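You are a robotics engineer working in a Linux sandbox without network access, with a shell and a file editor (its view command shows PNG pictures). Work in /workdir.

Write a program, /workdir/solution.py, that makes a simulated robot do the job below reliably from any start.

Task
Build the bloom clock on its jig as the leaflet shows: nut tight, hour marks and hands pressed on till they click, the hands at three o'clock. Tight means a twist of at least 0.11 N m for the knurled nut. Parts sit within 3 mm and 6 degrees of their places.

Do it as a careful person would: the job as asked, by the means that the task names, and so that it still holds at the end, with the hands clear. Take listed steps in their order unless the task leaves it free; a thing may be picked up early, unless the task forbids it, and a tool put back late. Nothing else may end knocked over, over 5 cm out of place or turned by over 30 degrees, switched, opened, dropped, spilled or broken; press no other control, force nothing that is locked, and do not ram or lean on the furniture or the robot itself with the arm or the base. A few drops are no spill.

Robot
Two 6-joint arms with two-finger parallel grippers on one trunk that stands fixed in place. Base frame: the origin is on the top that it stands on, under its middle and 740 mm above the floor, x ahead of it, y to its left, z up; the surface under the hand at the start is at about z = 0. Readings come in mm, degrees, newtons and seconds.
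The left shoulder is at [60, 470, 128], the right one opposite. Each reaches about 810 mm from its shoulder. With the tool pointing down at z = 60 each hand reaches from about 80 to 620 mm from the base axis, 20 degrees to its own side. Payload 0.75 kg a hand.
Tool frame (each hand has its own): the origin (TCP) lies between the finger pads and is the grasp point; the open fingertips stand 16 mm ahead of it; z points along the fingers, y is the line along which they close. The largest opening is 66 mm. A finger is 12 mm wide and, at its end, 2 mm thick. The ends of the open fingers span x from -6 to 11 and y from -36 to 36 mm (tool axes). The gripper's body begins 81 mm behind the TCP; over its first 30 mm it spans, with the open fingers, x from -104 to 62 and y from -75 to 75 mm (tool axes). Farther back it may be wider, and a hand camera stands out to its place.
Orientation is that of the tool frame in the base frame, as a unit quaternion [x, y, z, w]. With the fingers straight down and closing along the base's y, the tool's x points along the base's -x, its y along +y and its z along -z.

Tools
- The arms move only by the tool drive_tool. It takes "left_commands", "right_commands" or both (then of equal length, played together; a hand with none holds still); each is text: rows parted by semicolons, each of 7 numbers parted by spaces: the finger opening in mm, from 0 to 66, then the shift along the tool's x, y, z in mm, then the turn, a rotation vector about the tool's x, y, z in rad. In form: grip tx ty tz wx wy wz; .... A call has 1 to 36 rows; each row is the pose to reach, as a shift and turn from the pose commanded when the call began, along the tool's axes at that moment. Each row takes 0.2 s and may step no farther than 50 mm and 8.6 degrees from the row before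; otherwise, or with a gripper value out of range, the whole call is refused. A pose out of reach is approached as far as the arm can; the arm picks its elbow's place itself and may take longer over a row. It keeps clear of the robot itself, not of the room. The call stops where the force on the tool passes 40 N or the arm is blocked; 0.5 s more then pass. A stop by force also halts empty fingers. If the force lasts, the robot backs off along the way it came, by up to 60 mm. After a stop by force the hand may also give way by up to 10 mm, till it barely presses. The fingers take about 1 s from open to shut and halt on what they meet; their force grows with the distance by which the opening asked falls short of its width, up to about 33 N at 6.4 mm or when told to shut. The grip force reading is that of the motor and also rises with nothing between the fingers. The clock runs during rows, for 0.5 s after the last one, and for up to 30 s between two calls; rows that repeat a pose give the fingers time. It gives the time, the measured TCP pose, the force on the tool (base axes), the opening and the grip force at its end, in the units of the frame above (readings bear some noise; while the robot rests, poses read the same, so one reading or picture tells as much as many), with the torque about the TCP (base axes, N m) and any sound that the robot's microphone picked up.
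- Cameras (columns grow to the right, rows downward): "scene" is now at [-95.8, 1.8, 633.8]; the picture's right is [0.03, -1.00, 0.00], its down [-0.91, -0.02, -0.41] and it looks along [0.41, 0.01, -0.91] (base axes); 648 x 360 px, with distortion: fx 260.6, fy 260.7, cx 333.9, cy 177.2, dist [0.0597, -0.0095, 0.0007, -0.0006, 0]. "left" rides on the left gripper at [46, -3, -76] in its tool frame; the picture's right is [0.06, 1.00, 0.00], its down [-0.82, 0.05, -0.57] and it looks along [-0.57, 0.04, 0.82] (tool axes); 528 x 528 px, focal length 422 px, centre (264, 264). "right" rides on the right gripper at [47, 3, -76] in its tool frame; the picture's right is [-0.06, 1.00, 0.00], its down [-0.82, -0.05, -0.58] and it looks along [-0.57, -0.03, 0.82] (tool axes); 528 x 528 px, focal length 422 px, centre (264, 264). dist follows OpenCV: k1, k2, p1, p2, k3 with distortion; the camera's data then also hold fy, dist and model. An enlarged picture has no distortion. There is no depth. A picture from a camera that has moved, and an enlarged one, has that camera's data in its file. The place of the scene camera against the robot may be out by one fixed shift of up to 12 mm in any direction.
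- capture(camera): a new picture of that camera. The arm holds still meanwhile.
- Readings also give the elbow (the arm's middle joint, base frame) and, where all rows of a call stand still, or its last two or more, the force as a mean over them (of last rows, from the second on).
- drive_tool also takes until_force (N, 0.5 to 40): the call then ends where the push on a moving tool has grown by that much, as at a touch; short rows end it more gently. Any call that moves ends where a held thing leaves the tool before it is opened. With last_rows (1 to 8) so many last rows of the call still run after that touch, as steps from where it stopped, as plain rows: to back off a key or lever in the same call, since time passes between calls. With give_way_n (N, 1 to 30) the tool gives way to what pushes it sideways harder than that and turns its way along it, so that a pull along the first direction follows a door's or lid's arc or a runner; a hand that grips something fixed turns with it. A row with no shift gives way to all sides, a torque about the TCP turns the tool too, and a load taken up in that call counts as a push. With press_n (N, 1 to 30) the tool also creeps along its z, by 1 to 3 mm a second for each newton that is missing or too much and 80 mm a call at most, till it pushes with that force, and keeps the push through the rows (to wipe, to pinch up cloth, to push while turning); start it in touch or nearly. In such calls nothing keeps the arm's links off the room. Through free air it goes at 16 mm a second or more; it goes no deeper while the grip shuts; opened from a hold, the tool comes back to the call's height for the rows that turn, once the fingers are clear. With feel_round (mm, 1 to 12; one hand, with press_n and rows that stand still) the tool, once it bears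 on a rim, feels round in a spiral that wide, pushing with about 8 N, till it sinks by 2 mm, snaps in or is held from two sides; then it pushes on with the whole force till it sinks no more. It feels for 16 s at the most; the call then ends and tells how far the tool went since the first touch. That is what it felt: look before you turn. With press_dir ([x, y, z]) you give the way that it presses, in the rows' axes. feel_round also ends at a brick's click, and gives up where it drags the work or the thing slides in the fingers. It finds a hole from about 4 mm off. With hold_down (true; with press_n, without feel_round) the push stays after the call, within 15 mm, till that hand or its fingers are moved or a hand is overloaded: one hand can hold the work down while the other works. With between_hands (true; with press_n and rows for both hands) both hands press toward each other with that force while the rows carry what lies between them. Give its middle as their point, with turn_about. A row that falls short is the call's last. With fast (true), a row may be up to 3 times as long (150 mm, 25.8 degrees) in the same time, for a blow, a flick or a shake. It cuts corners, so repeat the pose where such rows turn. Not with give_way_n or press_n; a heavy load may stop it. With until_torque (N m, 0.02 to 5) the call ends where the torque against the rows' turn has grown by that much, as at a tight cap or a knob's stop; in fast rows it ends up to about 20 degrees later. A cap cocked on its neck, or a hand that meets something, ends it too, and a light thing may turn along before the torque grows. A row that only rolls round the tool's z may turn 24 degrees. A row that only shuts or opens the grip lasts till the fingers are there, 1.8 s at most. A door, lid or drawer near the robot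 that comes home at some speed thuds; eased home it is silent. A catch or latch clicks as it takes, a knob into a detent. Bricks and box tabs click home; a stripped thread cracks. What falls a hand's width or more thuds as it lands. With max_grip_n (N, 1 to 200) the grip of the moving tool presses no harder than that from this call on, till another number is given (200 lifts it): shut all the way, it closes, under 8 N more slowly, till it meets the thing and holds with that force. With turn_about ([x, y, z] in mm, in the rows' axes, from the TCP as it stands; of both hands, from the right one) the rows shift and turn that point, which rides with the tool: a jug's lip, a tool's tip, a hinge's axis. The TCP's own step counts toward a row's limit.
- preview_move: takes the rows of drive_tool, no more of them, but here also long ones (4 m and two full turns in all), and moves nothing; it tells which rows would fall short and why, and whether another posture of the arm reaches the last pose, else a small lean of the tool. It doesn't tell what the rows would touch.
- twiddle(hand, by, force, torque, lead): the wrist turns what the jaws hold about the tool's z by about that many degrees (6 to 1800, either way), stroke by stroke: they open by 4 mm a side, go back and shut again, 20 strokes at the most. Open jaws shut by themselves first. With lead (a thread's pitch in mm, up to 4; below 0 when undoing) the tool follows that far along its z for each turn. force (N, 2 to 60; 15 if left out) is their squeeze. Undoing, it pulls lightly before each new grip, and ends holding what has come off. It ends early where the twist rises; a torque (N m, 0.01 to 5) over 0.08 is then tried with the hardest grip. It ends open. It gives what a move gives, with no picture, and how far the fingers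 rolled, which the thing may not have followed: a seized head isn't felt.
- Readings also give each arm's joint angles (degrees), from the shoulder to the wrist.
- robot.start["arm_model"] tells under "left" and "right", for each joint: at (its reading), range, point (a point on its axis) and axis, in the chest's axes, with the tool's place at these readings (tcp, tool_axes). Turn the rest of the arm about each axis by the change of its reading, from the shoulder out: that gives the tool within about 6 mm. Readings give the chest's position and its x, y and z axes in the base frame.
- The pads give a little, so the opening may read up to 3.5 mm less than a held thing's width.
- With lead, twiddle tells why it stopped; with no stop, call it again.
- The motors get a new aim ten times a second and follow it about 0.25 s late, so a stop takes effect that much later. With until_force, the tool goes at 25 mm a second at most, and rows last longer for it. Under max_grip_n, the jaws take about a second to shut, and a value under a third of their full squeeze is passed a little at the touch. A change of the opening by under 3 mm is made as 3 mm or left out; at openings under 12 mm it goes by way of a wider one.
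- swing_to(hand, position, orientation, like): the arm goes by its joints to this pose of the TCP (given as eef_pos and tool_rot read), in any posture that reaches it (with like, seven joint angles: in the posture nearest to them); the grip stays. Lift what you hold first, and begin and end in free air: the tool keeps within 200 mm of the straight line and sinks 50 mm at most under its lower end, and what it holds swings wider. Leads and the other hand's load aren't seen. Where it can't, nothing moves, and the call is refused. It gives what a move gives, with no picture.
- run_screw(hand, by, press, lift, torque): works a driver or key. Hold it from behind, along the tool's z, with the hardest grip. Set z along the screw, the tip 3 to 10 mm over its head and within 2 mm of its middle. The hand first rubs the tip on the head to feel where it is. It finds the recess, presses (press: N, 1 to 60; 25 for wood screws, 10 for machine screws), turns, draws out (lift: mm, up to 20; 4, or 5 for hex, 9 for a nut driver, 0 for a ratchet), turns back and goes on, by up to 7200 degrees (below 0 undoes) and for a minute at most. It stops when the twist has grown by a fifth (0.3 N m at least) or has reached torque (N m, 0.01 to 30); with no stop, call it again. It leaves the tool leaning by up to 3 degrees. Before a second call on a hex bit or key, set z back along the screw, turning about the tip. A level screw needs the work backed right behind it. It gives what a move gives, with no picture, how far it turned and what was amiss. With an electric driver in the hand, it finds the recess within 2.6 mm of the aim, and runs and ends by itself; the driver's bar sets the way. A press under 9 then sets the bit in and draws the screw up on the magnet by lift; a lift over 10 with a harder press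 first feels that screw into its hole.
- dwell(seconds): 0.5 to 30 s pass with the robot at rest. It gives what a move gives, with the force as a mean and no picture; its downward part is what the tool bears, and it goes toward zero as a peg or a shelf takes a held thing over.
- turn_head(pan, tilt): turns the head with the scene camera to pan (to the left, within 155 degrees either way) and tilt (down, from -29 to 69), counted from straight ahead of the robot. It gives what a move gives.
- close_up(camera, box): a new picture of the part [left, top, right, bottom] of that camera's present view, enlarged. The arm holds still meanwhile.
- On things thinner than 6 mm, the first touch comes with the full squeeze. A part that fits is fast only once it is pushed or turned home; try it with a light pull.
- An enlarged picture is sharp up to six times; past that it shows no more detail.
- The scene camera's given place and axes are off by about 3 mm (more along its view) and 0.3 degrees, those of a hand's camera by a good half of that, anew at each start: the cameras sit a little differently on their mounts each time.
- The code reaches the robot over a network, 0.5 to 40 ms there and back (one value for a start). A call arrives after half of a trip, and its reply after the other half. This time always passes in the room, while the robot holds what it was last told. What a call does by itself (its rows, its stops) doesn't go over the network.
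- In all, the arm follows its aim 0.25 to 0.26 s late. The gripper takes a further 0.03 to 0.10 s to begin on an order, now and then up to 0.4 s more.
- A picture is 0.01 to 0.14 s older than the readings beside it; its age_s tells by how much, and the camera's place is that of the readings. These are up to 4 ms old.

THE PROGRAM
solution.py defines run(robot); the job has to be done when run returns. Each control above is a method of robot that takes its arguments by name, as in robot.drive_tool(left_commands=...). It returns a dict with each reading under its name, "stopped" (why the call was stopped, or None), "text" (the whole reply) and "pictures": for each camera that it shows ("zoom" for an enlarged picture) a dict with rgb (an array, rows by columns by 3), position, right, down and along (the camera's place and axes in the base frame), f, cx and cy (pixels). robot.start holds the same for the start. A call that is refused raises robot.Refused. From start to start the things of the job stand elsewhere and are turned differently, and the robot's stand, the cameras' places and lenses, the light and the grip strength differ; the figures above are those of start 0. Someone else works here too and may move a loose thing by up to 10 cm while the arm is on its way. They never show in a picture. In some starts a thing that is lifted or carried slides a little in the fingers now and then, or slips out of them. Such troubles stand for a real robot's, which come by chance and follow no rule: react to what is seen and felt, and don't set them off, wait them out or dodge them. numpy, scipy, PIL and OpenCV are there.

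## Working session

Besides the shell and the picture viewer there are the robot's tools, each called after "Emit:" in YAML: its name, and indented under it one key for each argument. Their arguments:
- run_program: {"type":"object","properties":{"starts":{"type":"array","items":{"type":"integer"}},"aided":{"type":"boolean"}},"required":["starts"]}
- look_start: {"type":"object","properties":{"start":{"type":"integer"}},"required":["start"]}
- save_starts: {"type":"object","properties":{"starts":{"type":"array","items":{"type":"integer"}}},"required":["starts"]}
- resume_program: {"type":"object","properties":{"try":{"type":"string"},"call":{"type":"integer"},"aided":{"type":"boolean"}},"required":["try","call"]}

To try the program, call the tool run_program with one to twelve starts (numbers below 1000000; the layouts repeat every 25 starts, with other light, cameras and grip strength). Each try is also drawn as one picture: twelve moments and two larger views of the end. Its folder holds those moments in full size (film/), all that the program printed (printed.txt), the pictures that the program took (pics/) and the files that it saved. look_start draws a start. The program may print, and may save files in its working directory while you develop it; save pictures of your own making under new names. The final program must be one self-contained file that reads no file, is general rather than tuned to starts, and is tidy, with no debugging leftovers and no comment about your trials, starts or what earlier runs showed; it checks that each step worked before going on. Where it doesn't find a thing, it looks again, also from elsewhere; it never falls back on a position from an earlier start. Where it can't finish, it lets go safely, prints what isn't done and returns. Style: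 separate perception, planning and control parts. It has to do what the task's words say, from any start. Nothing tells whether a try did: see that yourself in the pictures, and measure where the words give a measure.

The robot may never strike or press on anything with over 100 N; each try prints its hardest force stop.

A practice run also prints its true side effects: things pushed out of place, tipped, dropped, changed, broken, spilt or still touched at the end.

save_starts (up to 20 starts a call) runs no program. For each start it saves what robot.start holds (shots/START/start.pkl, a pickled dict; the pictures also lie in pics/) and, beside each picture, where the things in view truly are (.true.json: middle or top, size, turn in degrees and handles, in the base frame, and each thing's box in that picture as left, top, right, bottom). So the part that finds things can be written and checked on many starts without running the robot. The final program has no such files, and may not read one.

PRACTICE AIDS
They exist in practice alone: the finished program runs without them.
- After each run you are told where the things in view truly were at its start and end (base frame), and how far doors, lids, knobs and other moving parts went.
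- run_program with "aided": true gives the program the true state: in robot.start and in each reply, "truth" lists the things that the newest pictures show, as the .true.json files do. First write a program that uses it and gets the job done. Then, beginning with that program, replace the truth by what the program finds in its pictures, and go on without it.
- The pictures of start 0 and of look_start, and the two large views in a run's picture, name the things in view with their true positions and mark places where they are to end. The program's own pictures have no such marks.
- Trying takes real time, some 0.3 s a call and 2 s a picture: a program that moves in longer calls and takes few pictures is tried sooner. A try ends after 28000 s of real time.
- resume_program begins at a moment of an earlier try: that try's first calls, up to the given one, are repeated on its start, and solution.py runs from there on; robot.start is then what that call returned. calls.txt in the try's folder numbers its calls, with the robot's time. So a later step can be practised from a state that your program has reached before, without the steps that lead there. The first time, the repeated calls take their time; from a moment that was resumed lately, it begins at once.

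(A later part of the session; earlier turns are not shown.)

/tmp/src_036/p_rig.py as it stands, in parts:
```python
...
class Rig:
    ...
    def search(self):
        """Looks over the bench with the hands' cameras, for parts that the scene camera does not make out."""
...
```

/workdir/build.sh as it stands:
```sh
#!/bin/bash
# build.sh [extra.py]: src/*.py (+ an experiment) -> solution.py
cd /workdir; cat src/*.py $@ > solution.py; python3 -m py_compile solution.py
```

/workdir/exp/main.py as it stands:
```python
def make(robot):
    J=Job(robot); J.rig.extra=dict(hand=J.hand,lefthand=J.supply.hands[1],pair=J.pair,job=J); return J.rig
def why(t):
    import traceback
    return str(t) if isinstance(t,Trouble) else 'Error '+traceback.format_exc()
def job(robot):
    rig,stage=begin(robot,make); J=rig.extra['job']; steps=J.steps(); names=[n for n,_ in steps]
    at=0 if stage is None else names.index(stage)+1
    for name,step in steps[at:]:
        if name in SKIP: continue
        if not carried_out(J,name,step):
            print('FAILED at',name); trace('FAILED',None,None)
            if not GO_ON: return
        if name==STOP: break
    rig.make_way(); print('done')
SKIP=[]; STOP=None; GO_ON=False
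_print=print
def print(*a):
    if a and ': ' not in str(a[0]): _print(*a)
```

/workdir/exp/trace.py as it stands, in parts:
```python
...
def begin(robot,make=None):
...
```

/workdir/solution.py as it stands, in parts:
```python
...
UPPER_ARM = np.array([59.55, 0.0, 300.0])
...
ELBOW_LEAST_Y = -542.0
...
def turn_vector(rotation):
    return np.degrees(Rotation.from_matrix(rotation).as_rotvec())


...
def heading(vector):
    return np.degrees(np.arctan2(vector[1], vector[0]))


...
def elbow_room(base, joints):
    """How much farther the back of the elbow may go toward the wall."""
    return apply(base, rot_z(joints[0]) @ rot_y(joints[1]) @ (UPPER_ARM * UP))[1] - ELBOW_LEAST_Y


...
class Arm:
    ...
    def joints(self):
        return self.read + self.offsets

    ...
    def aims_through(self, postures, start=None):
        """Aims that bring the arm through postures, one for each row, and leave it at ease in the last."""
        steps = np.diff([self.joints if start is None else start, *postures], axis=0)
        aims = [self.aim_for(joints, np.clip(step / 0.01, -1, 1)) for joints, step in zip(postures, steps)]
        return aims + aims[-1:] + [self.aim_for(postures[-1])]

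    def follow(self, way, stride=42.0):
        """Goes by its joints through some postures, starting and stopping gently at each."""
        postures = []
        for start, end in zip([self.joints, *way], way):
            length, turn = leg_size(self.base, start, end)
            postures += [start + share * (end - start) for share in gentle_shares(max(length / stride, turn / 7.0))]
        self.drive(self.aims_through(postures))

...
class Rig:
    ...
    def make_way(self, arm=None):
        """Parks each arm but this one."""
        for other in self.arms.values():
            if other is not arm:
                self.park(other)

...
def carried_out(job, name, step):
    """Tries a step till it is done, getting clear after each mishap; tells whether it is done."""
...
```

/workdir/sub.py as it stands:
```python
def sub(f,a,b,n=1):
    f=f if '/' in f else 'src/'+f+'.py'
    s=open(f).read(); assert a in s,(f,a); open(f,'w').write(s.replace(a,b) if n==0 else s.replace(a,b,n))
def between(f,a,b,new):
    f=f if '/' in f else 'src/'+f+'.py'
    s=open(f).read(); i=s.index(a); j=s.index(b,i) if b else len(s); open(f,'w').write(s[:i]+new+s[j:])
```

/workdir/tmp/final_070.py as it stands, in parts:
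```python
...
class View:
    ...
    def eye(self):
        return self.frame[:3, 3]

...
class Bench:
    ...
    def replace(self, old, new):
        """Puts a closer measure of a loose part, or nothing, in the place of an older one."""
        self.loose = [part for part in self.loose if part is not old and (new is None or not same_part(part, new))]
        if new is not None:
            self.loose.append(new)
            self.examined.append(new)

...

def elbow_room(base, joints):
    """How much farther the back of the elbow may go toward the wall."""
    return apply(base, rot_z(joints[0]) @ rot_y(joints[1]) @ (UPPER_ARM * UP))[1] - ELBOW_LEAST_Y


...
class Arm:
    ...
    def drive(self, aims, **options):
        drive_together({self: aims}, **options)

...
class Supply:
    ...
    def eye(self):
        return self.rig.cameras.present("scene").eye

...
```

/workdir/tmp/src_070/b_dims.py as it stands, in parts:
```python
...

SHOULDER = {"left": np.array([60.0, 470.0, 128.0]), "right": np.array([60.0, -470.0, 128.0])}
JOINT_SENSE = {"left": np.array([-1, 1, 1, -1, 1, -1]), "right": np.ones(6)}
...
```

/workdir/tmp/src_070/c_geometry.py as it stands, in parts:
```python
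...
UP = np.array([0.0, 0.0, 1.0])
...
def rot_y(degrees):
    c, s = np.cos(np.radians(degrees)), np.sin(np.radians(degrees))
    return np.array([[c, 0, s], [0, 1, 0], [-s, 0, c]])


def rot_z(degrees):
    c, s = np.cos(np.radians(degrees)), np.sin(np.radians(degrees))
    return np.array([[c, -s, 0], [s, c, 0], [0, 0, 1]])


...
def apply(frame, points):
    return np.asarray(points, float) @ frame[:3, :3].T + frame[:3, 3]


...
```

```bash
cd /workdir; sed -n 1,30p src/b_dims.py; grep -h -B2 -A2 leant runs/035_start0/drive.txt | cut -c1-220; cat > tmp/elbow.py <<'EOF'
import sys,glob,re,numpy as np
sys.path.insert(0,'tmp')
src=open('tmp/final_070.py').read(); G={}; exec(src,G)
base=G['pose'](G['SHOULDER']['right'])
rows=[]
for f in glob.glob('runs/*/drive.txt'):
    run=f.split('/')[1]
    if int(run[:3])<35: continue
    try:
        m=re.search(r'jig d=',open(f.replace('drive','trace')).read())
        t=open(f.replace('drive','trace')).read()
        m=re.search(r'shaft movement \[ *([-\d.]+) +([-\d.]+)',t); jy=float(m.group(2)) if m else np.nan
    except Exception: jy=np.nan
    for l in open(f):
        m=re.match(r'([\d.]+) r n=\d+ \[(.*?)\] q=\[(.*?)\]',l)
        if not m: continue
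        q=np.array(m.group(3).split(),float)
        rows.append((G['elbow_room'](base,q),q[0],q[1],q[2],jy,'leant' in l,run,m.group(1)))
import pickle; pickle.dump(rows,open('tmp/elbow.pkl','wb'))
print(len(rows), len({r[6] for r in rows}))
rows.sort(key=lambda r:r[0]); seen=set(); n=0
for r in rows:
    k=(r[6],round(r[1]/4),round(r[2]/3))
    if k in seen and not r[5]: continue
    seen.add(k); n+=1
    if n<=40 or r[5]: print('room %.1f q0 %.1f q1 %.1f q2 %.1f jigy %.0f'%r[:5],*r[5:])
EOF
python3 tmp/elbow.py
```

```text
# ======================================================================================
# Dimensions of the robot and of the kit
# ======================================================================================

SHOULDER = {"left": np.array([60.0, 470.0, 128.0]), "right": np.array([60.0, -470.0, 128.0])}
JOINT_SENSE = {"left": np.array([-1, 1, 1, -1, 1, -1]), "right": np.ones(6)}
UPPER_ARM = np.array([59.55, 0.0, 300.0])
FOREARM = 300.0
WRIST_TO_TCP = 200.0
# The ranges in which the joints are used; the elbow and the wrist always stay bent.
JOINT_LOW = np.array([-120, -90, 38, -110, 20, -172])
JOINT_HIGH = np.array([150, 66, 168, 110, 120, 172])
# The back of the right elbow has to stay on this side of the wall.
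ELBOW_LEAST_Y = -542.0
WIDE_OPEN = 66.0
CAMERA_PLACE = {"left": np.array([46.44, -2.77, -76.1]), "right": np.array([46.44, 2.77, -76.1])}
FINGERTIP_Z = 16.0
FINGERTIPS, FINGER_CORNER = np.array([3.45, 0.0, FINGERTIP_Z]), np.array([-1.4, 0.0, FINGERTIP_Z])
# Sections of a finger: height over its end, least and most x, inner and outer y beyond half the opening.
FINGER = np.array([[0, -1.6, 8.5, -0.2, 1.2], [70, -28, 27, 7, 30], [92, -20, 20, 7, 30]])
# The rest of a hand as boxes in its tool frame: rail, camera, bracket, wrist.
HAND_BOXES = [((-42, -78, -105), (30, 78, -74)), ((20, -14, -102), (62, 14, -74)),
              ((-106, -31, -148), (-30, 31, -92)), ((-45, -33, -235), (35, 33, -100))]
LINK_RADIUS = 40.0
# Each arm stands on an eight-sided plate.
FOOT_HALF, FOOT_TOP, COLUMN_RADIUS, COLUMN_TOP = 101.0, 20.0, 80.0, 165.0

# The part of the table on which the kit may lie.
BENCH_LOW, BENCH_HIGH = np.array([-10.0, -660.0]), np.array([680.0, 350.0])
LEAFLET_HALF_WIDTH, LEAFLET_HEIGHT, LEAFLET_LEAN = 215.0, 270.0, 33.0
505.2 r n=35 [ 296.65 -378.6   299.34] q=[ 22.  -18.1  94.2  -0.3 103.5  22. ] F=[-2.4 -2.1 -5.2] op=30.6 gf=0.0  
510.7 r n=13 [ 131.5  -312.75  100.77] q=[ 64.3 -18.9 135.5   0.6  77.9   4.4] F=[3.3 6.3 1.6] op=49.6 gf=0.1  
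515.1 r n=14 [ 134.61 -304.94   44.75] q=[ 65.6 -20.7 148.3  -0.8  53.  -58.6] F=[ 8.7  9.8 -3.1] op=25.6 gf=0.0  ['the right upper arm leant on something, up to 33 N', 'hardest press of base, trunk or arm so far: 33 N']
517.1 r n=7 [ 133.27 -304.58   21.86] q=[ 66.1 -17.1 151.1  -1.   45.8 -59.2] F=[ 0.9 -2.4 -2.4] op=25.6 gf=0.0  ['the right upper arm leant on something, up to 33 N', 'hardest press of base, trunk or arm so far: 33 N']
518.2 r n=3 [ 133.52 -303.74   18.68] q=[ 66.1 -16.1 151.   -1.   45.1 -59.1] F=[-1.  -1.5 -1.3] op=25.6 gf=0.0  ['hardest press of base, trunk or arm so far: 33 N']
519.3 r n=2 [ 133.52 -303.74   18.68] q=[ 66.1 -16.1 151.   -1.   45.1 -59.1] F=[0.6 0.7 0.3] op=12.8 gf=33.4  ['hardest press of base, trunk or arm so far: 33 N']
521.4 r n=8 [ 132.99 -305.64   44.31] q=[ 66.1 -20.8 148.4  -0.9  53.1 -59.1] F=[ 3.4  2.1 -6.8] op=12.8 gf=32.8  ['the right upper arm leant on something, up to 39 N', 'hardest press of base, trunk or arm so far: 39 N']
529.5 r n=36 [331.36 -57.3  124.39] q=[56.6 30.2 65.3  0.1 85.3 54.8] F=[ 2.8  1.9 -0.6] op=12.6 gf=33.5  ['the right upper arm leant on something, up to 29 N', 'hardest press of base, trunk or arm so far: 39 N']
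531.6 r n=7 [311.94 -57.33 113.57] q=[56.9 28.8 69.9  3.9 82.9 53.3] F=[-2.8 -4.7 -4.1] op=12.6 gf=32.6  ['hardest press of base, trunk or arm so far: 39 N']
532.7 r n=3 [311.94 -57.34 113.77] q=[56.9 28.8 69.9  3.9 83.  53.3] F=[1.7 2.9 0.4] op=12.6 gf=33.0  ['hardest press of base, trunk or arm so far: 39 N']
38106 87
room -25.4 q0 66.1 q1 -20.8 q2 148.4 jigy -57 True 035_start0 521.4
room -24.6 q0 65.6 q1 -20.7 q2 148.3 jigy -57 True 035_start0 515.1
room -15.6 q0 64.3 q1 -18.9 q2 135.5 jigy -57 False 035_start0 510.7
room -8.6 q0 66.1 q1 -17.1 q2 151.1 jigy -57 True 035_start0 517.1
room -4.1 q0 66.1 q1 -16.1 q2 151.0 jigy -57 False 035_start0 518.2
room -3.9 q0 43.9 q1 -21.4 q2 118.0 jigy nan False 057_start23 207.1
room -2.9 q0 53.5 q1 -18.1 q2 134.7 jigy -62 False 047_start58 112.5
room -2.5 q0 53.5 q1 -18.0 q2 134.5 jigy -63 False 038_start8 112.8
room -1.9 q0 53.3 q1 -17.9 q2 134.1 jigy -63 False 043_start8 110.3
room -1.7 q0 116.9 q1 -16.0 q2 132.5 jigy -62 False 047_start76 149.0
room -1.7 q0 37.0 q1 -24.1 q2 140.2 jigy -58 False 046_start39 1181.4
room -1.7 q0 59.9 q1 -16.5 q2 107.3 jigy -111 False 036_start7 1366.4
room -1.4 q0 43.3 q1 -20.9 q2 136.2 jigy -63 False 044_start19 1229.0
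room -1.3 q0 59.9 q1 -16.4 q2 107.3 jigy -111 False 036_start7 1515.0
room -1.1 q0 45.4 q1 -20.0 q2 136.7 jigy -63 False 069_start138 1203.7
room -1.0 q0 46.2 q1 -19.7 q2 136.3 jigy -61 False 047_start63 1195.6
room -0.9 q0 52.6 q1 -17.8 q2 133.1 jigy -63 False 044_start19 1192.2
room -0.8 q0 116.9 q1 -15.8 q2 132.6 jigy -62 False 050_start51 171.8
room -0.7 q0 117.1 q1 -15.8 q2 132.6 jigy -62 False 046_start26 150.9
room -0.7 q0 36.4 q1 -24.1 q2 140.0 jigy -60 False 050_start64 1185.3
room -0.5 q0 55.7 q1 -17.0 q2 134.0 jigy -62 False 047_start76 309.4
room -0.4 q0 49.2 q1 -18.6 q2 135.2 jigy -111 False 042_start7 1056.5
room -0.3 q0 117.1 q1 -15.7 q2 132.5 jigy -62 False 038_start1 126.4
room 0.2 q0 43.9 q1 -20.2 q2 117.3 jigy -63 False 038_start8 142.2
room 0.2 q0 55.9 q1 -16.8 q2 134.0 jigy -62 False 050_start51 315.9
room 0.2 q0 55.9 q1 -16.8 q2 133.8 jigy -62 False 046_start26 291.3
room 0.8 q0 52.1 q1 -17.5 q2 134.2 jigy -59 False 047_start62 123.1
room 1.0 q0 47.6 q1 -18.7 q2 134.6 jigy -62 False 047_start58 1056.5
room 1.0 q0 76.3 q1 -14.1 q2 136.1 jigy -111 False 036_start7 1146.4
room 1.1 q0 51.8 q1 -17.5 q2 134.4 jigy -58 False 043_start12 122.8
room 1.1 q0 55.8 q1 -16.6 q2 134.2 jigy -62 False 047_start55 829.0
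room 1.1 q0 55.3 q1 -16.7 q2 133.5 jigy -60 False 050_start68 155.2
room 1.1 q0 39.5 q1 -21.8 q2 137.5 jigy -63 False 050_start67 931.6
room 1.2 q0 94.6 q1 -13.7 q2 130.5 jigy -63 False 038_start8 118.6
room 1.3 q0 39.8 q1 -21.6 q2 136.8 jigy -63 False 044_start17 699.8
room 1.3 q0 41.8 q1 -20.7 q2 136.0 jigy -63 False 043_start2 977.0
room 1.4 q0 56.4 q1 -16.4 q2 133.8 jigy -62 False 047_start80 1051.0
room 1.5 q0 47.5 q1 -18.6 q2 134.3 jigy -63 False 043_start8 947.3
room 1.6 q0 37.3 q1 -22.8 q2 137.9 jigy -111 False 043_start11 860.6
room 1.6 q0 54.8 q1 -16.7 q2 133.4 jigy -61 False 046_start43 154.1
room 2.2 q0 28.2 q1 -29.5 q2 143.8 jigy -59 True 071_start146 781.7
room 27.6 q0 19.8 q1 -25.9 q2 141.0 jigy -59 True 071_start146 786.9
room 198.0 q0 56.6 q1 30.2 q2 65.3 jigy -57 True 035_start0 529.5
```

```bash
cd /workdir; cat > exp/wall.py <<'EOF'
def job(robot):
    rig,stage=begin(robot,make); J=rig.extra['job']
    carried_out(J,'finding the kit',J.find_kit); rig.make_way()
    arm=rig.arms['right']; _print('jig',rig.bench.jig[:3,3],heading(rig.bench.jig[:3,0]),'base',arm.base[:3,3],turn_vector(arm.base[:3,:3]),arm.offsets)
    def post(q0,y):
        q1=-np.degrees(np.arcsin(min((-470-y)/300/np.sin(np.radians(q0)),0.8)))
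        return np.array([q0,q1,max(100,78-q1),0,95,0.])
    for q0 in (15,21,28,36,45,55,66,90,112):
        arm.follow([post(q0,-510)])
        for y in np.arange(-522,-580,-2.):
            goal=post(q0,y)
            if goal[1]<-50: _print('q0',q0,'no contact down to',y); break
            arm.drive(arm.aims_through([goal]))
            leant=[l for l in arm.reply['text'].splitlines() if 'leant' in l]
            if leant:
                _print('q0',q0,'corner y %.1f'%(elbow_room(arm.base,arm.joints)+ELBOW_LEAST_Y),'aimed',y,arm.joints.round(1),leant); break
        arm.follow([post(q0,-510)])
    rig.make_way()
EOF
./build.sh exp/trace.py exp/main.py exp/wall.py
```

```text
(no output)
```

Emit:
run_program:
  starts: [146,138,150]

```text
start 146: the program ran to its end; ended at 291 s after 202 calls; force stops 0; side effects: none; picture: runs/072_start146/film.png
truly, at the start (base frame, mm): clock movement middle [120.0, -124.0, 25.0], turned 122.0 degrees; rubber washer middle [353.0, -357.0, 23.0], turned -90.0 degrees; painted clock face middle [292.0, 134.0, 48.0], turned -90.0 degrees; knurled nut middle [122.0, -241.0, 5.0], turned 144.0 degrees; large hour mark middle [417.0, -198.0, 8.0], turned -1.0 degrees; small hour mark middle [317.0, -211.0, 14.0], turned -90.0 degrees; small hour mark middle [277.0, -280.0, 7.0], turned 43.0 degrees; large hour mark middle [261.0, -216.0, 7.0], turned 20.0 degrees; small hour mark middle [238.0, -369.0, 7.0], turned -99.0 degrees; small hour mark middle [317.0, -319.0, 14.0], turned -90.0 degrees; large hour mark middle [417.0, -144.0, 7.0], turned 117.0 degrees; small hour mark middle [324.0, -161.0, 7.0], turned -128.0 degrees; small hour mark middle [353.0, -247.0, 14.0], turned -90.0 degrees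; large hour mark middle [389.0, -319.0, 14.0], turned -90.0 degrees; small hour mark middle [318.0, -283.0, 14.0], turned -137.0 degrees; small hour mark middle [461.0, -190.0, 7.0], turned 100.0 degrees
truly, at the end (base frame, mm): clock movement middle [120.0, -124.0, 25.0], turned 122.0 degrees; rubber washer middle [353.0, -357.0, 23.0], turned -90.0 degrees; painted clock face middle [292.0, 134.0, 48.0], turned -90.0 degrees; knurled nut middle [122.0, -241.0, 5.0], turned 144.0 degrees; large hour mark middle [417.0, -198.0, 8.0], turned -1.0 degrees; small hour mark middle [317.0, -211.0, 14.0], turned -90.0 degrees; small hour mark middle [277.0, -280.0, 7.0], turned 43.0 degrees; large hour mark middle [261.0, -216.0, 7.0], turned 20.0 degrees; small hour mark middle [238.0, -369.0, 7.0], turned -99.0 degrees; small hour mark middle [317.0, -319.0, 14.0], turned -90.0 degrees; large hour mark middle [417.0, -144.0, 7.0], turned 117.0 degrees; small hour mark middle [324.0, -161.0, 7.0], turned -128.0 degrees; small hour mark middle [353.0, -247.0, 14.0], turned -90.0 degrees; large hour mark middle [389.0, -319.0, 14.0], turned -90.0 degrees; small hour mark middle [318.0, -283.0, 14.0], turned -137.0 degrees; small hour mark middle [461.0, -190.0, 7.0], turned 100.0 degrees
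jig [304.47 -58.56   0.36] 0.4662078209808264 base [  55.53 -468.83  128.2 ] [-0.22 -0.2   0.  ] [ 1.11  0.14  0.09 -2.09 -1.46 -1.02]
q0 15 corner y -524.3 aimed -528.0 [ 14.7 -47.5 126.1   0.   95.    0.3] ['the right upper arm leant on something, up to 10 N']
q0 21 corner y -531.8 aimed -534.0 [ 21.1 -36.3 114.5  -0.1  94.9   0. ] ['the right upper arm leant on something, up to 5 N']
q0 28 corner y -537.6 aimed -542.0 [ 27.9 -29.8 108.6  -0.1  94.9   0.2] ['the right upper arm leant on something, up to 29 N']
q0 36 corner y -544.4 aimed -548.0 [ 36.2 -25.6 104.   -0.1  94.9   0. ] ['the right upper arm leant on something, up to 19 N']
q0 45 corner y -551.5 aimed -556.0 [ 44.8 -23.3 102.    0.1  94.9  -0.2] ['the right upper arm leant on something, up to 13 N']
q0 55 corner y -560.2 aimed -564.0 [ 55.1 -22.1 100.5  -0.   94.9   0.1] ['the right upper arm leant on something, up to 30 N']
EXC

start 138: the program ran to its end; ended at 377 s after 279 calls; force stops 0; side effects: none; picture: runs/072_start138/film.png
truly, at the start (base frame, mm): clock movement middle [135.0, -83.0, 25.0], turned -109.0 degrees; rubber washer middle [377.0, -395.0, 23.0], turned -101.0 degrees; painted clock face middle [371.0, 111.0, 48.0], turned -67.0 degrees; knurled nut middle [260.0, -186.0, 5.0], turned -86.0 degrees; large hour mark middle [398.0, -152.0, 8.0], turned -24.0 degrees; small hour mark middle [370.0, -245.0, 14.0], turned -101.0 degrees; small hour mark middle [363.0, -280.0, 14.0], turned -101.0 degrees; large hour mark middle [518.0, -133.0, 7.0], turned 21.0 degrees; small hour mark middle [356.0, -315.0, 14.0], turned -101.0 degrees; small hour mark middle [349.0, -351.0, 14.0], turned -101.0 degrees; large hour mark middle [532.0, -195.0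, 7.0], turned -24.0 degrees; large hour mark middle [420.0, -365.0, 14.0], turned -101.0 degrees; small hour mark middle [384.0, -358.0, 14.0], turned -101.0 degrees; hour hand middle [219.0, -278.0, 4.0], turned 101.0 degrees; minute hand middle [216.0, -466.0, 4.0], turned 155.0 degrees; oak frame strip middle [362.0, 463.0, 11.0], turned -179.0 degrees
truly, at the end (base frame, mm): clock movement middle [135.0, -83.0, 25.0], turned -109.0 degrees; rubber washer middle [377.0, -395.0, 23.0], turned -101.0 degrees; painted clock face middle [371.0, 111.0, 48.0], turned -67.0 degrees; knurled nut middle [260.0, -186.0, 5.0], turned -86.0 degrees; large hour mark middle [398.0, -152.0, 8.0], turned -24.0 degrees; small hour mark middle [370.0, -245.0, 14.0], turned -101.0 degrees; small hour mark middle [363.0, -280.0, 14.0], turned -101.0 degrees; large hour mark middle [518.0, -133.0, 7.0], turned 21.0 degrees; small hour mark middle [356.0, -315.0, 14.0], turned -101.0 degrees; small hour mark middle [349.0, -351.0, 14.0], turned -101.0 degrees; large hour mark middle [532.0, -195.0, 7.0], turned -24.0 degrees; small hour mark middle [470.0, -109.0, 7.0], turned -12.0 degrees; large hour mark middle [420.0, -365.0, 14.0], turned -101.0 degrees; small hour mark middle [384.0, -358.0, 14.0], turned -101.0 degrees; hour hand middle [219.0, -278.0, 4.0], turned 101.0 degrees; minute hand middle [216.0, -466.0, 4.0], turned 155.0 degrees
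jig [355.39 -62.3    0.18] -0.2679001168098414 base [  59.6  -470.24  127.71] [-0.2   0.19 -0.  ] [-0.21 -0.18 -0.16 -0.4   1.57 -1.14]
q0 15 no contact down to -530.0
q0 21 corner y -538.3 aimed -540.0 [ 20.8 -40.3 118.8  -0.   94.9  -0.2] ['the right upper arm leant on something, up to 7 N']
q0 28 corner y -545.1 aimed -546.0 [ 28.3 -32.1 110.5  -0.   95.    0.4] ['the right upper arm leant on something, up to 16 N']
q0 36 corner y -551.7 aimed -554.0 [ 36.1 -27.8 106.5  -0.2  95.    0.1] ['the right upper arm leant on something, up to 24 N']
q0 45 corner y -558.6 aimed -560.0 [ 45.  -24.9 103.2  -0.1  94.9   0.1] ['the right upper arm leant on something, up to 19 N']
q0 55 corner y -566.3 aimed -568.0 [ 55.1 -23.2 101.3  -0.   95.1   0.2] ['the right upper arm leant on something, up to 20 N']
q0 66 corner y -573.6 aimed -578.0 [ 66.1 -22.4 101.   -0.1  95.    0.3] ['the right upper arm leant on something, up to 30 N']
q0 112 corner y -575.6 aimed -578.0 [111.7 -22.4 100.6   0.1  94.8   0. ] ['the right upper arm leant on something, up to 22 N']

start 150: the program ran to its end; ended at 353 s after 262 calls; force stops 0; side effects: none; picture: runs/072_start150/film.png
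truly, at the start (base frame, mm): clock movement middle [197.0, -165.0, 25.0], turned 7.0 degrees; rubber washer middle [353.0, -357.0, 23.0], turned -90.0 degrees; painted clock face middle [250.0, 177.0, 48.0], turned -124.0 degrees; knurled nut middle [252.0, -284.0, 5.0], turned -14.0 degrees; large hour mark middle [427.0, -141.0, 7.0], turned -92.0 degrees; small hour mark middle [310.0, -161.0, 7.0], turned 172.0 degrees; small hour mark middle [233.0, -239.0, 7.0], turned -153.0 degrees; large hour mark middle [454.0, -228.0, 7.0], turned -1.0 degrees; small hour mark middle [317.0, -283.0, 14.0], turned -90.0 degrees; small hour mark middle [269.0, -338.0, 7.0], turned -66.0 degrees; large hour mark middle [494.0, -352.0, 7.0], turned 22.0 degrees; small hour mark middle [272.0, -184.0, 7.0], turned 124.0 degrees; small hour mark middle [353.0, -247.0, 14.0], turned -90.0 degrees; large hour mark middle [389.0, -319.0, 14.0], turned -90.0 degrees; small hour mark middle [353.0, -283.0, 14.0], turned -90.0 degrees; small hour mark middle [466.0, -282.0, 7.0], turned -144.0 degrees
truly, at the end (base frame, mm): clock movement middle [197.0, -165.0, 25.0], turned 7.0 degrees; rubber washer middle [353.0, -357.0, 23.0], turned -90.0 degrees; painted clock face middle [250.0, 177.0, 48.0], turned -124.0 degrees; knurled nut middle [252.0, -284.0, 5.0], turned -14.0 degrees; large hour mark middle [427.0, -141.0, 7.0], turned -92.0 degrees; small hour mark middle [310.0, -161.0, 7.0], turned 172.0 degrees; small hour mark middle [233.0, -239.0, 7.0], turned -153.0 degrees; large hour mark middle [454.0, -228.0, 7.0], turned -1.0 degrees; small hour mark middle [317.0, -283.0, 14.0], turned -90.0 degrees; small hour mark middle [269.0, -338.0, 7.0], turned -66.0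 degrees; large hour mark middle [494.0, -352.0, 7.0], turned 22.0 degrees; small hour mark middle [272.0, -184.0, 7.0], turned 124.0 degrees; small hour mark middle [353.0, -247.0, 14.0], turned -90.0 degrees; large hour mark middle [389.0, -319.0, 14.0], turned -90.0 degrees; small hour mark middle [353.0, -283.0, 14.0], turned -90.0 degrees; small hour mark middle [466.0, -282.0, 7.0], turned -144.0 degrees
jig [309.48 -57.11   0.42] 0.653896828255612 base [  57.   -472.86  127.14] [0.15 0.52 0.  ] [ 0.08 -0.31 -0.73  2.1  -1.39 -1.04]
q0 15 no contact down to -530.0
q0 21 corner y -542.7 aimed -540.0 [ 20.9 -40.2 118.6  -0.2  94.8   0. ] ['the right upper arm leant on something, up to 6 N']
q0 28 corner y -545.3 aimed -544.0 [ 27.9 -30.7 109.4  -0.2  95.1  -0.1] ['the right upper arm leant on something, up to 22 N']
q0 36 corner y -549.4 aimed -548.0 [ 35.7 -25.7 104.2   0.1  95.   -0.3] ['the right upper arm leant on something, up to 10 N']
q0 45 corner y -555.2 aimed -554.0 [ 44.9 -22.7 101.2   0.   95.1  -0.1] ['the right upper arm leant on something, up to 27 N']
q0 55 corner y -561.7 aimed -560.0 [ 54.9 -21.  100.    0.1  95.   -0.2] ['the right upper arm leant on something, up to 36 N']
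q0 66 corner y -569.4 aimed -568.0 [ 66.  -20.5 100.   -0.1  95.   -0. ] ['the right upper arm leant on something, up to 30 N']
q0 112 corner y -578.4 aimed -576.0 [111.8 -22.1 100.2  -0.   95.   -0.2] ['the right upper arm leant on something, up to 13 N']
```

```bash
cd /workdir; cat > tmp/ed.py <<'EOF'
from sub import *
sub('b_dims','''# The back of the right elbow has to stay on this side of the wall.
ELBOW_LEAST_Y = -542.0''','''# The right elbow's joint has to stay on this side for the upper arm to be clear of the wall.
ELBOW_LEAST_Y = -502.0''')
sub('l_plan','''    """How much farther the back of the elbow may go toward the wall."""
    return apply(base, rot_z(joints[0]) @ rot_y(joints[1]) @ (UPPER_ARM * UP))[1] - ELBOW_LEAST_Y''','''    """How much farther the elbow may go toward the wall."""
    return apply(base, rot_z(joints[0]) @ rot_y(joints[1]) @ UPPER_ARM)[1] - ELBOW_LEAST_Y''')
EOF
PYTHONPATH=. python3 tmp/ed.py; ./final.sh; cp solution.py tmp/final_073.py; rm -rf tmp/src_073; cp -r src tmp/src_073; python3 tmp/lint.py
tail -5 runs/072_start146/trace.txt | cut -c1-200; grep -n "def arm_chain" -A10 src/c_geometry.py; ls -t tmp/*.py | head -40 | tr '\n' ' '; grep -l "plan_grasps" tmp/*.py | grep -v final | tr '\n' ' '; ls shots | tr '\n' ' '
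```

```text
unused top ['run']
unused attrs set()
finger_outline unused ['frame']  
move unused [] UNDEFINED ['SQUEEZE']
long []
blank3 []
[]
    try: _drive(aims,**o)
         ~~~~~~^^^^^^^^^^
  File "solution.py", line 2114, in drive_together
    raise Stopped(f"an arm was stopped: {reply['stopped']}")
<run_path>.Stopped: an arm was stopped: stopped in row 3 (right hand): the arm was blocked (upper arm on something outside); the commanded pose is now the measured one
147:def arm_chain(base, joints):
148-    """Elbow, wrist and tool pose for six joint angles; an arm's base is the fixed frame at its shoulder."""
149-    waist = base[:3, :3] @ rot_z(joints[0])
150-    elbow = base[:3, 3] + waist @ rot_y(joints[1]) @ UPPER_ARM
151-    forearm = waist @ rot_y(joints[1] + joints[2])
152-    wrist = elbow + FOREARM * forearm[:, 2]
153-    tool = forearm @ rot_z(joints[3]) @ rot_y(joints[4]) @ rot_z(joints[5])
154-    return elbow, wrist, pose(wrist + WRIST_TO_TCP * tool[:, 2], tool)
155-
156-
157-def tool_pose(base, joints):
tmp/final_073.py tmp/ed.py tmp/elbow.py tmp/montage.py tmp/final_070.py tmp/final_068.py tmp/nutrel.py tmp/final_065.py tmp/final_061.py tmp/mh.py tmp/foot.py tmp/final_056.py tmp/stop.py tmp/c5.py tmp/c4.py tmp/c3.py tmp/hs.py tmp/c2.py tmp/c1.py tmp/rel.py tmp/lint.py tmp/lf2.py tmp/lf.py tmp/j1.py tmp/f2.py tmp/r1.py tmp/f1.py tmp/n3.py tmp/n2.py tmp/n1.py tmp/w2.py tmp/w1.py tmp/slides.py tmp/e1.py tmp/e2.py tmp/hd.py tmp/hd2.py tmp/fy.py tmp/kc2.py tmp/kc.py tmp/mh.py tmp/r1.py tmp/w1.py tmp/w2.py 0 1 10 11 12 13 14 15 16 17 18 19 2 3 4 5 6 7 8 9 
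```

```bash
cd /workdir; sed -n 95,165p src/k_bench.py; cat tmp/mh.py | head -40
```

```text
    def lacks(self, kind):
        """Whether the clock still lacks a part of this kind, of whatever size."""
        return sum(family(part.kind) == family(kind) for part in self.fitted) < KIT[family(kind)]

    def is_fitted(self, part):
        return any(part.kind == other.kind and np.linalg.norm(middle_of(part) - middle_of(other)) < 6 for other in self.fitted)

    def on_board(self, point, inset=0.0):
        return self.board is not None and np.all(np.abs(apply(inverse(self.board), point)[:2]) < np.subtract(BOARD_HALF, inset))

    def on_face(self, point, inset=0.0):
        return self.face is not None and flat_distance(point, self.face[:3, 3]) < FACE_RADIUS - inset

    def on_jig(self, point, inset=0.0):
        return self.jig is not None and flat_distance(point, self.jig[:3, 3]) < JIG_RADIUS - inset

    def on_nest(self, point, inset=0.0):
        return self.jig is not None and np.all(np.abs(apply(inverse(self.jig), point)[:2]) < NEST_OUTER - inset)

    def foot_under(self, view, pixel, rise):
        """The foot of a thing of which a pixel shows a point this high, on the first top that can bear it."""
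        tops = [(NEST_FLOOR + CASE_TOP * bool(self.fitted), self.on_nest), (BOARD_TOP, self.on_board), (JIG_TOP, self.on_jig)]
        if self.face is not None:
            tops.insert(0, (self.face[2, 3], self.on_face))
        for height, bears in tops:
            if bears(view.on_plane(pixel, height + rise), 3):
                return view.on_plane(pixel, height + rise) - rise * UP
        return view.on_plane(pixel, rise) - rise * UP

    def may_lie_at(self, point):
        """Whether a loose part may lie here, in the open part of this work place."""
        return min(solid.distance(point[None] + 12 * UP)[0] + solid.margin for solid in self.room()) > 0

    def room(self):
        """The robot's own feet, the bounds of the work place and the leaflet."""
        solids = [Solid.drum(pose(), 45, 0, 700, 10)]
        plate = np.r_[np.c_[circle(1, 0, 8), np.full(8, FOOT_HALF)], [[0, 0, 1, FOOT_TOP]]]
        for foot in (pose(base[:3, 3] * [1, 1, 0]) for base in self.bases):
            solids += [Solid(foot, plate, margin=2), Solid.drum(foot, COLUMN_RADIUS, 0, COLUMN_TOP, 5)]
        if self.jig is not None:
            solids += [Solid(self.jig, [[0, 1, 0, WALL_Y]], margin=10),
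                       Solid(self.jig, [[0, -1, 0, -NEIGHBOUR_Y], [0, 0, 1, 25]], margin=5),
                       Solid(self.jig @ pose(NEIGHBOUR_LEAFLET), [[*rot_y(25) @ [-1, 0, 0], 0], [0, -1, 0, 0]], margin=5)]
        if self.leaflet is not None:
            solids.append(Solid(self.leaflet, [[*rot_y(LEAFLET_LEAN) @ [-1, 0, 0], 0], [0, 0, 1, LEAFLET_HEIGHT],
                                               [0, 1, 0, LEAFLET_HALF_WIDTH + 8], [0, -1, 0, LEAFLET_HALF_WIDTH + 8]], margin=5))
        return solids

    def solids(self, without=(), face=True):
        """All obstacles but some parts."""
        return self.things(without, face) + [Solid(pose(), [[0, 0, 1, 0]])]

    def things(self, without=(), face=True):
        """The same but for the table."""
        solids = self.room()
        if self.jig is not None:
            solids += [Solid.drum(self.jig, JIG_RADIUS, 0, JIG_TOP),
                       Solid.box(self.jig, (-NEST_OUTER, -NEST_OUTER, 0), (NEST_OUTER, NEST_OUTER, NEST_TOP))]
            solids += [Solid.drum(self.jig @ pose(place), POST_RADIUS, 0, POST_TOP) for place in circle(POST_CIRCLE, 0, 6)]
        if self.board is not None:
            solids += [Solid.box(self.board, (-BOARD_HALF[0], -BOARD_HALF[1], 0), (*BOARD_HALF, BOARD_TOP)),
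                       Solid.drum(self.board @ pose(BOARD_POST), 6, 0, WASHER_REST)]
        if self.face_rest is not None:
            solids.append(Solid.drum(self.face_rest, FACE_REST_RADIUS, 0, FACE_REST_TOP))
        if self.face is not None and face:
            solids.append(Solid.drum(self.face, FACE_RADIUS, -FACE_THICKNESS, 0))
        for parts, margin in ((self.loose, 1.5), (self.fitted, 0.0)):
            solids += [solid for part in parts if not any(part is other for other in without) for solid in part_solids(part, margin)]
        return solids

exec(open('/workdir/exp/dev.py').read())
B,S=loadck('057_23','finding the kit')
B.bases=[S[s]['base'] for s in SHOULDER]; base=S['right']['base']; eye=np.array([-95,0,633.])
part=Part('minute hand',pose([164.07,-518.7,0],rot_z(55))); B.loose=[p for p in B.loose if p.kind!='minute hand']+[part]
seats=[(0,pose([358,-111,83.3]))]
def rad(t): return flat_distance(t[:3,3],base[:3,3])
def show(name,gs,n=12):
    print(name)
    for c,g in islice(gs,n):
        t=part.frame@g.tool; j=posture(base,t)
        h=posture(base,backed(t,HOVER)); up=raised(base,h,130)
        print(round(c,1),round(g.opening,1),'z',t[:3,2],j.round(),'r',round(rad(t),1),[round(rad(tool_pose(base,q))) for q in np.linspace(h,up,5)],'clear',round(clearance(B.solids([part]),base,j,g.opening+2),1))
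t=time.time()
show('final',plan_grasps(B.solids([part]),base,part,seats))
stops=plan_stopovers(B,eye,base,part.kind,seats,[part])
show('relay',plan_grasps(B.solids([part]),base,part,stops,final=False))
show('rough',plan_rough_grasps(B.solids([part]),base,part))
print(time.time()-t)
tag,v,res,kw,arms=pickle.load(open('runs/057_start23/v004.pkl','rb')); v=asview(v)
im=drawn(v,Part(*res)); dots(im,v.project(circle(103,0,180)+[60,-470,0]),(255,0,0),2); dots(im,v.project(circle(103,20,180)+[60,-470,0]),(0,255,0),2); sheet([im],1)
```

```bash
cd /workdir; cat > tmp/reach.py <<'EOF'
import sys,numpy as np
from multiprocessing import Pool
def load(f):
    G={}; exec(open(f).read(),G); return G
V=[load('tmp/final_070.py'),load('tmp/final_073.py')]
def one(a):
    kind,x,y,yaw=a; out=[]
    for G in V:
        pose,Part=G['pose'],G['Part']; B=G['Bench'](); B.bases=[pose(p) for p in G['SHOULDER'].values()]; base=pose(G['SHOULDER']['right'])
        B.jig=pose([358,-61,0]); part=Part(kind,pose([x,y,0],G['rot_z'](yaw))) if kind!='small mark' else G['resting'](kind,np.array([x,y,5.]),0,np.eye(3)); B.loose=[part]
        seat={'small mark':pose([400,-20,60]),'nut':pose([358,-61,65]),'movement':pose([358,-61,40]),'minute hand':pose([358,-61,83.3]),'hour hand':pose([358,-61,75],G['rot_z'](-90))}[kind]
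        solids=B.solids([part])
        c=G['cheapest'](G['plan_grasps'](solids,base,part,[(0,seat)]))[0]
        r=c if c<np.inf else G['cheapest'](G['plan_rough_grasps'](solids,base,part))[0]
        looks=next(iter(G['plan_looks'](B.solids(),base,G['centre_of'](part),185,50,(),0)),None) is not None
        out.append(('G' if c<np.inf else 'r' if r<np.inf else '.') if looks else 'L')
    return ''.join(out)
xs=range(260,-1,-20); ys=range(-240,-521,-20)
for kind,yaw in (('small mark',0),('movement',20),('hour hand',100),('minute hand',150)):
    jobs=[(kind,x,y,yaw) for x in xs for y in ys]; ok=[j for j in jobs if np.hypot(j[1]-60,j[2]+470)>(145 if kind=='movement' else 120)]
    with Pool(6) as p: res=dict(zip(ok,p.map(one,ok,4)))
    print(kind,'(old,new); columns y',ys[0],'..',ys[-1])
    for x in xs: print('%4d'%x,' '.join(res.get((kind,x,y,yaw),'  ') for y in ys))
EOF
nproc; OMP_NUM_THREADS=1 timeout 550 python3 tmp/reach.py
```

```text
2
small mark (old,new); columns y -240 .. -520
 260 GG GG GG GG GG GG GG GG GG GG GG GG GG GG GG
 240 GG GG GG GG GG GG GG GG GG GG GG GG GG GG GG
 220 GG GG GG GG GG GG GG GG GG GG GG GG GG GG GG
 200 GG GG GG GG GG GG GG GG GG GG GG GG GG GG GG
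 180 GG GG GG GG GG GG GG GG GG GG GG GG GG GG GG
 160 GG GG GG GG GG GG GG GG GG                  
 140 GG GG GG GG GG GG GG GG                     
 120 GG GG GG GG GG GG GG                        
 100 GG GG GG GG GG GG                           
  80 GG GG GG GG GG GG                           
  60 GG GG GG GG GG GG                           
  40 GG GG GG GG GG GG                           
  20 GG GG GG GG GG GG                           
   0 GG GG GG GG GG GG GG                        
movement (old,new); columns y -240 .. -520
 260 GG GG GG GG GG GG GG GG GG GG GG GG GG GG GG
 240 GG GG GG GG GG GG GG GG GG GG GG GG GG GG GG
 220 GG GG GG GG GG GG GG GG GG GG GG GG GG GG GG
 200 GG GG GG GG GG GG GG GG GG GG             GG
 180 GG GG GG GG GG GG GG GG                     
 160 GG GG GG GG GG GG GG                        
 140 GG GG GG GG GG GG                           
 120 GG GG GG GG GG                              
 100 GG GG GG GG GG                              
  80 GG GG GG GG GG                              
  60 GG GG GG GG GG                              
  40 GG GG GG GG GG                              
  20 GG GG GG GG GG                              
   0 GG GG GG GG GG                              
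hour hand (old,new); columns y -240 .. -520
 260 GG GG GG GG GG GG GG GG GG GG GG GG GG GG GG
 240 GG GG GG GG GG GG GG GG GG GG GG GG GG GG GG
 220 GG GG GG GG GG GG GG GG GG GG GG GG GG GG GG
 200 GG GG GG GG GG GG GG GG GG GG GG GG GG GG GG
 180 GG GG GG GG GG GG GG GG GG GG GG GG GG GG GG
 160 GG GG GG GG GG GG GG GG GG                  
 140 GG GG GG GG GG GG GG GG                     
 120 GG GG GG GG GG GG GG                        
 100 GG GG GG GG GG GG                           
  80 GG GG GG GG GG GG                           
  60 GG GG GG GG GG GG                           
  40 GG GG GG GG GG GG                           
  20 GG GG GG GG GG GG                           
   0 GG GG GG GG GG GG GG                        
minute hand (old,new); columns y -240 .. -520
 260 GG GG GG GG GG GG GG GG GG GG GG GG GG GG GG
 240 GG GG GG GG GG GG GG GG GG GG GG GG GG GG GG
 220 GG GG GG GG GG GG GG GG GG GG GG GG GG GG GG
 200 GG GG GG GG GG GG GG GG GG GG GG GG GG GG GG
 180 GG GG GG GG GG GG GG GG GG GG GG LL LL GG GG
 160 GG GG GG GG GG GG GG GG GG                  
 140 GG GG GG GG GG GG GG GG                     
 120 GG GG GG GG GG GG GG                        
 100 GG GG GG GG GG GG                           
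  80 GG GG GG GG GG GG                           
  60 GG GG GG GG GG GG                           
  40 GG GG GG GG GG GG                           
  20 GG GG GG GG GG GG                           
   0 GG GG GG GG GG GG GG                        
```

```bash
cd /workdir; ./build.sh exp/trace.py exp/main.py
```

```text
(no output)
```

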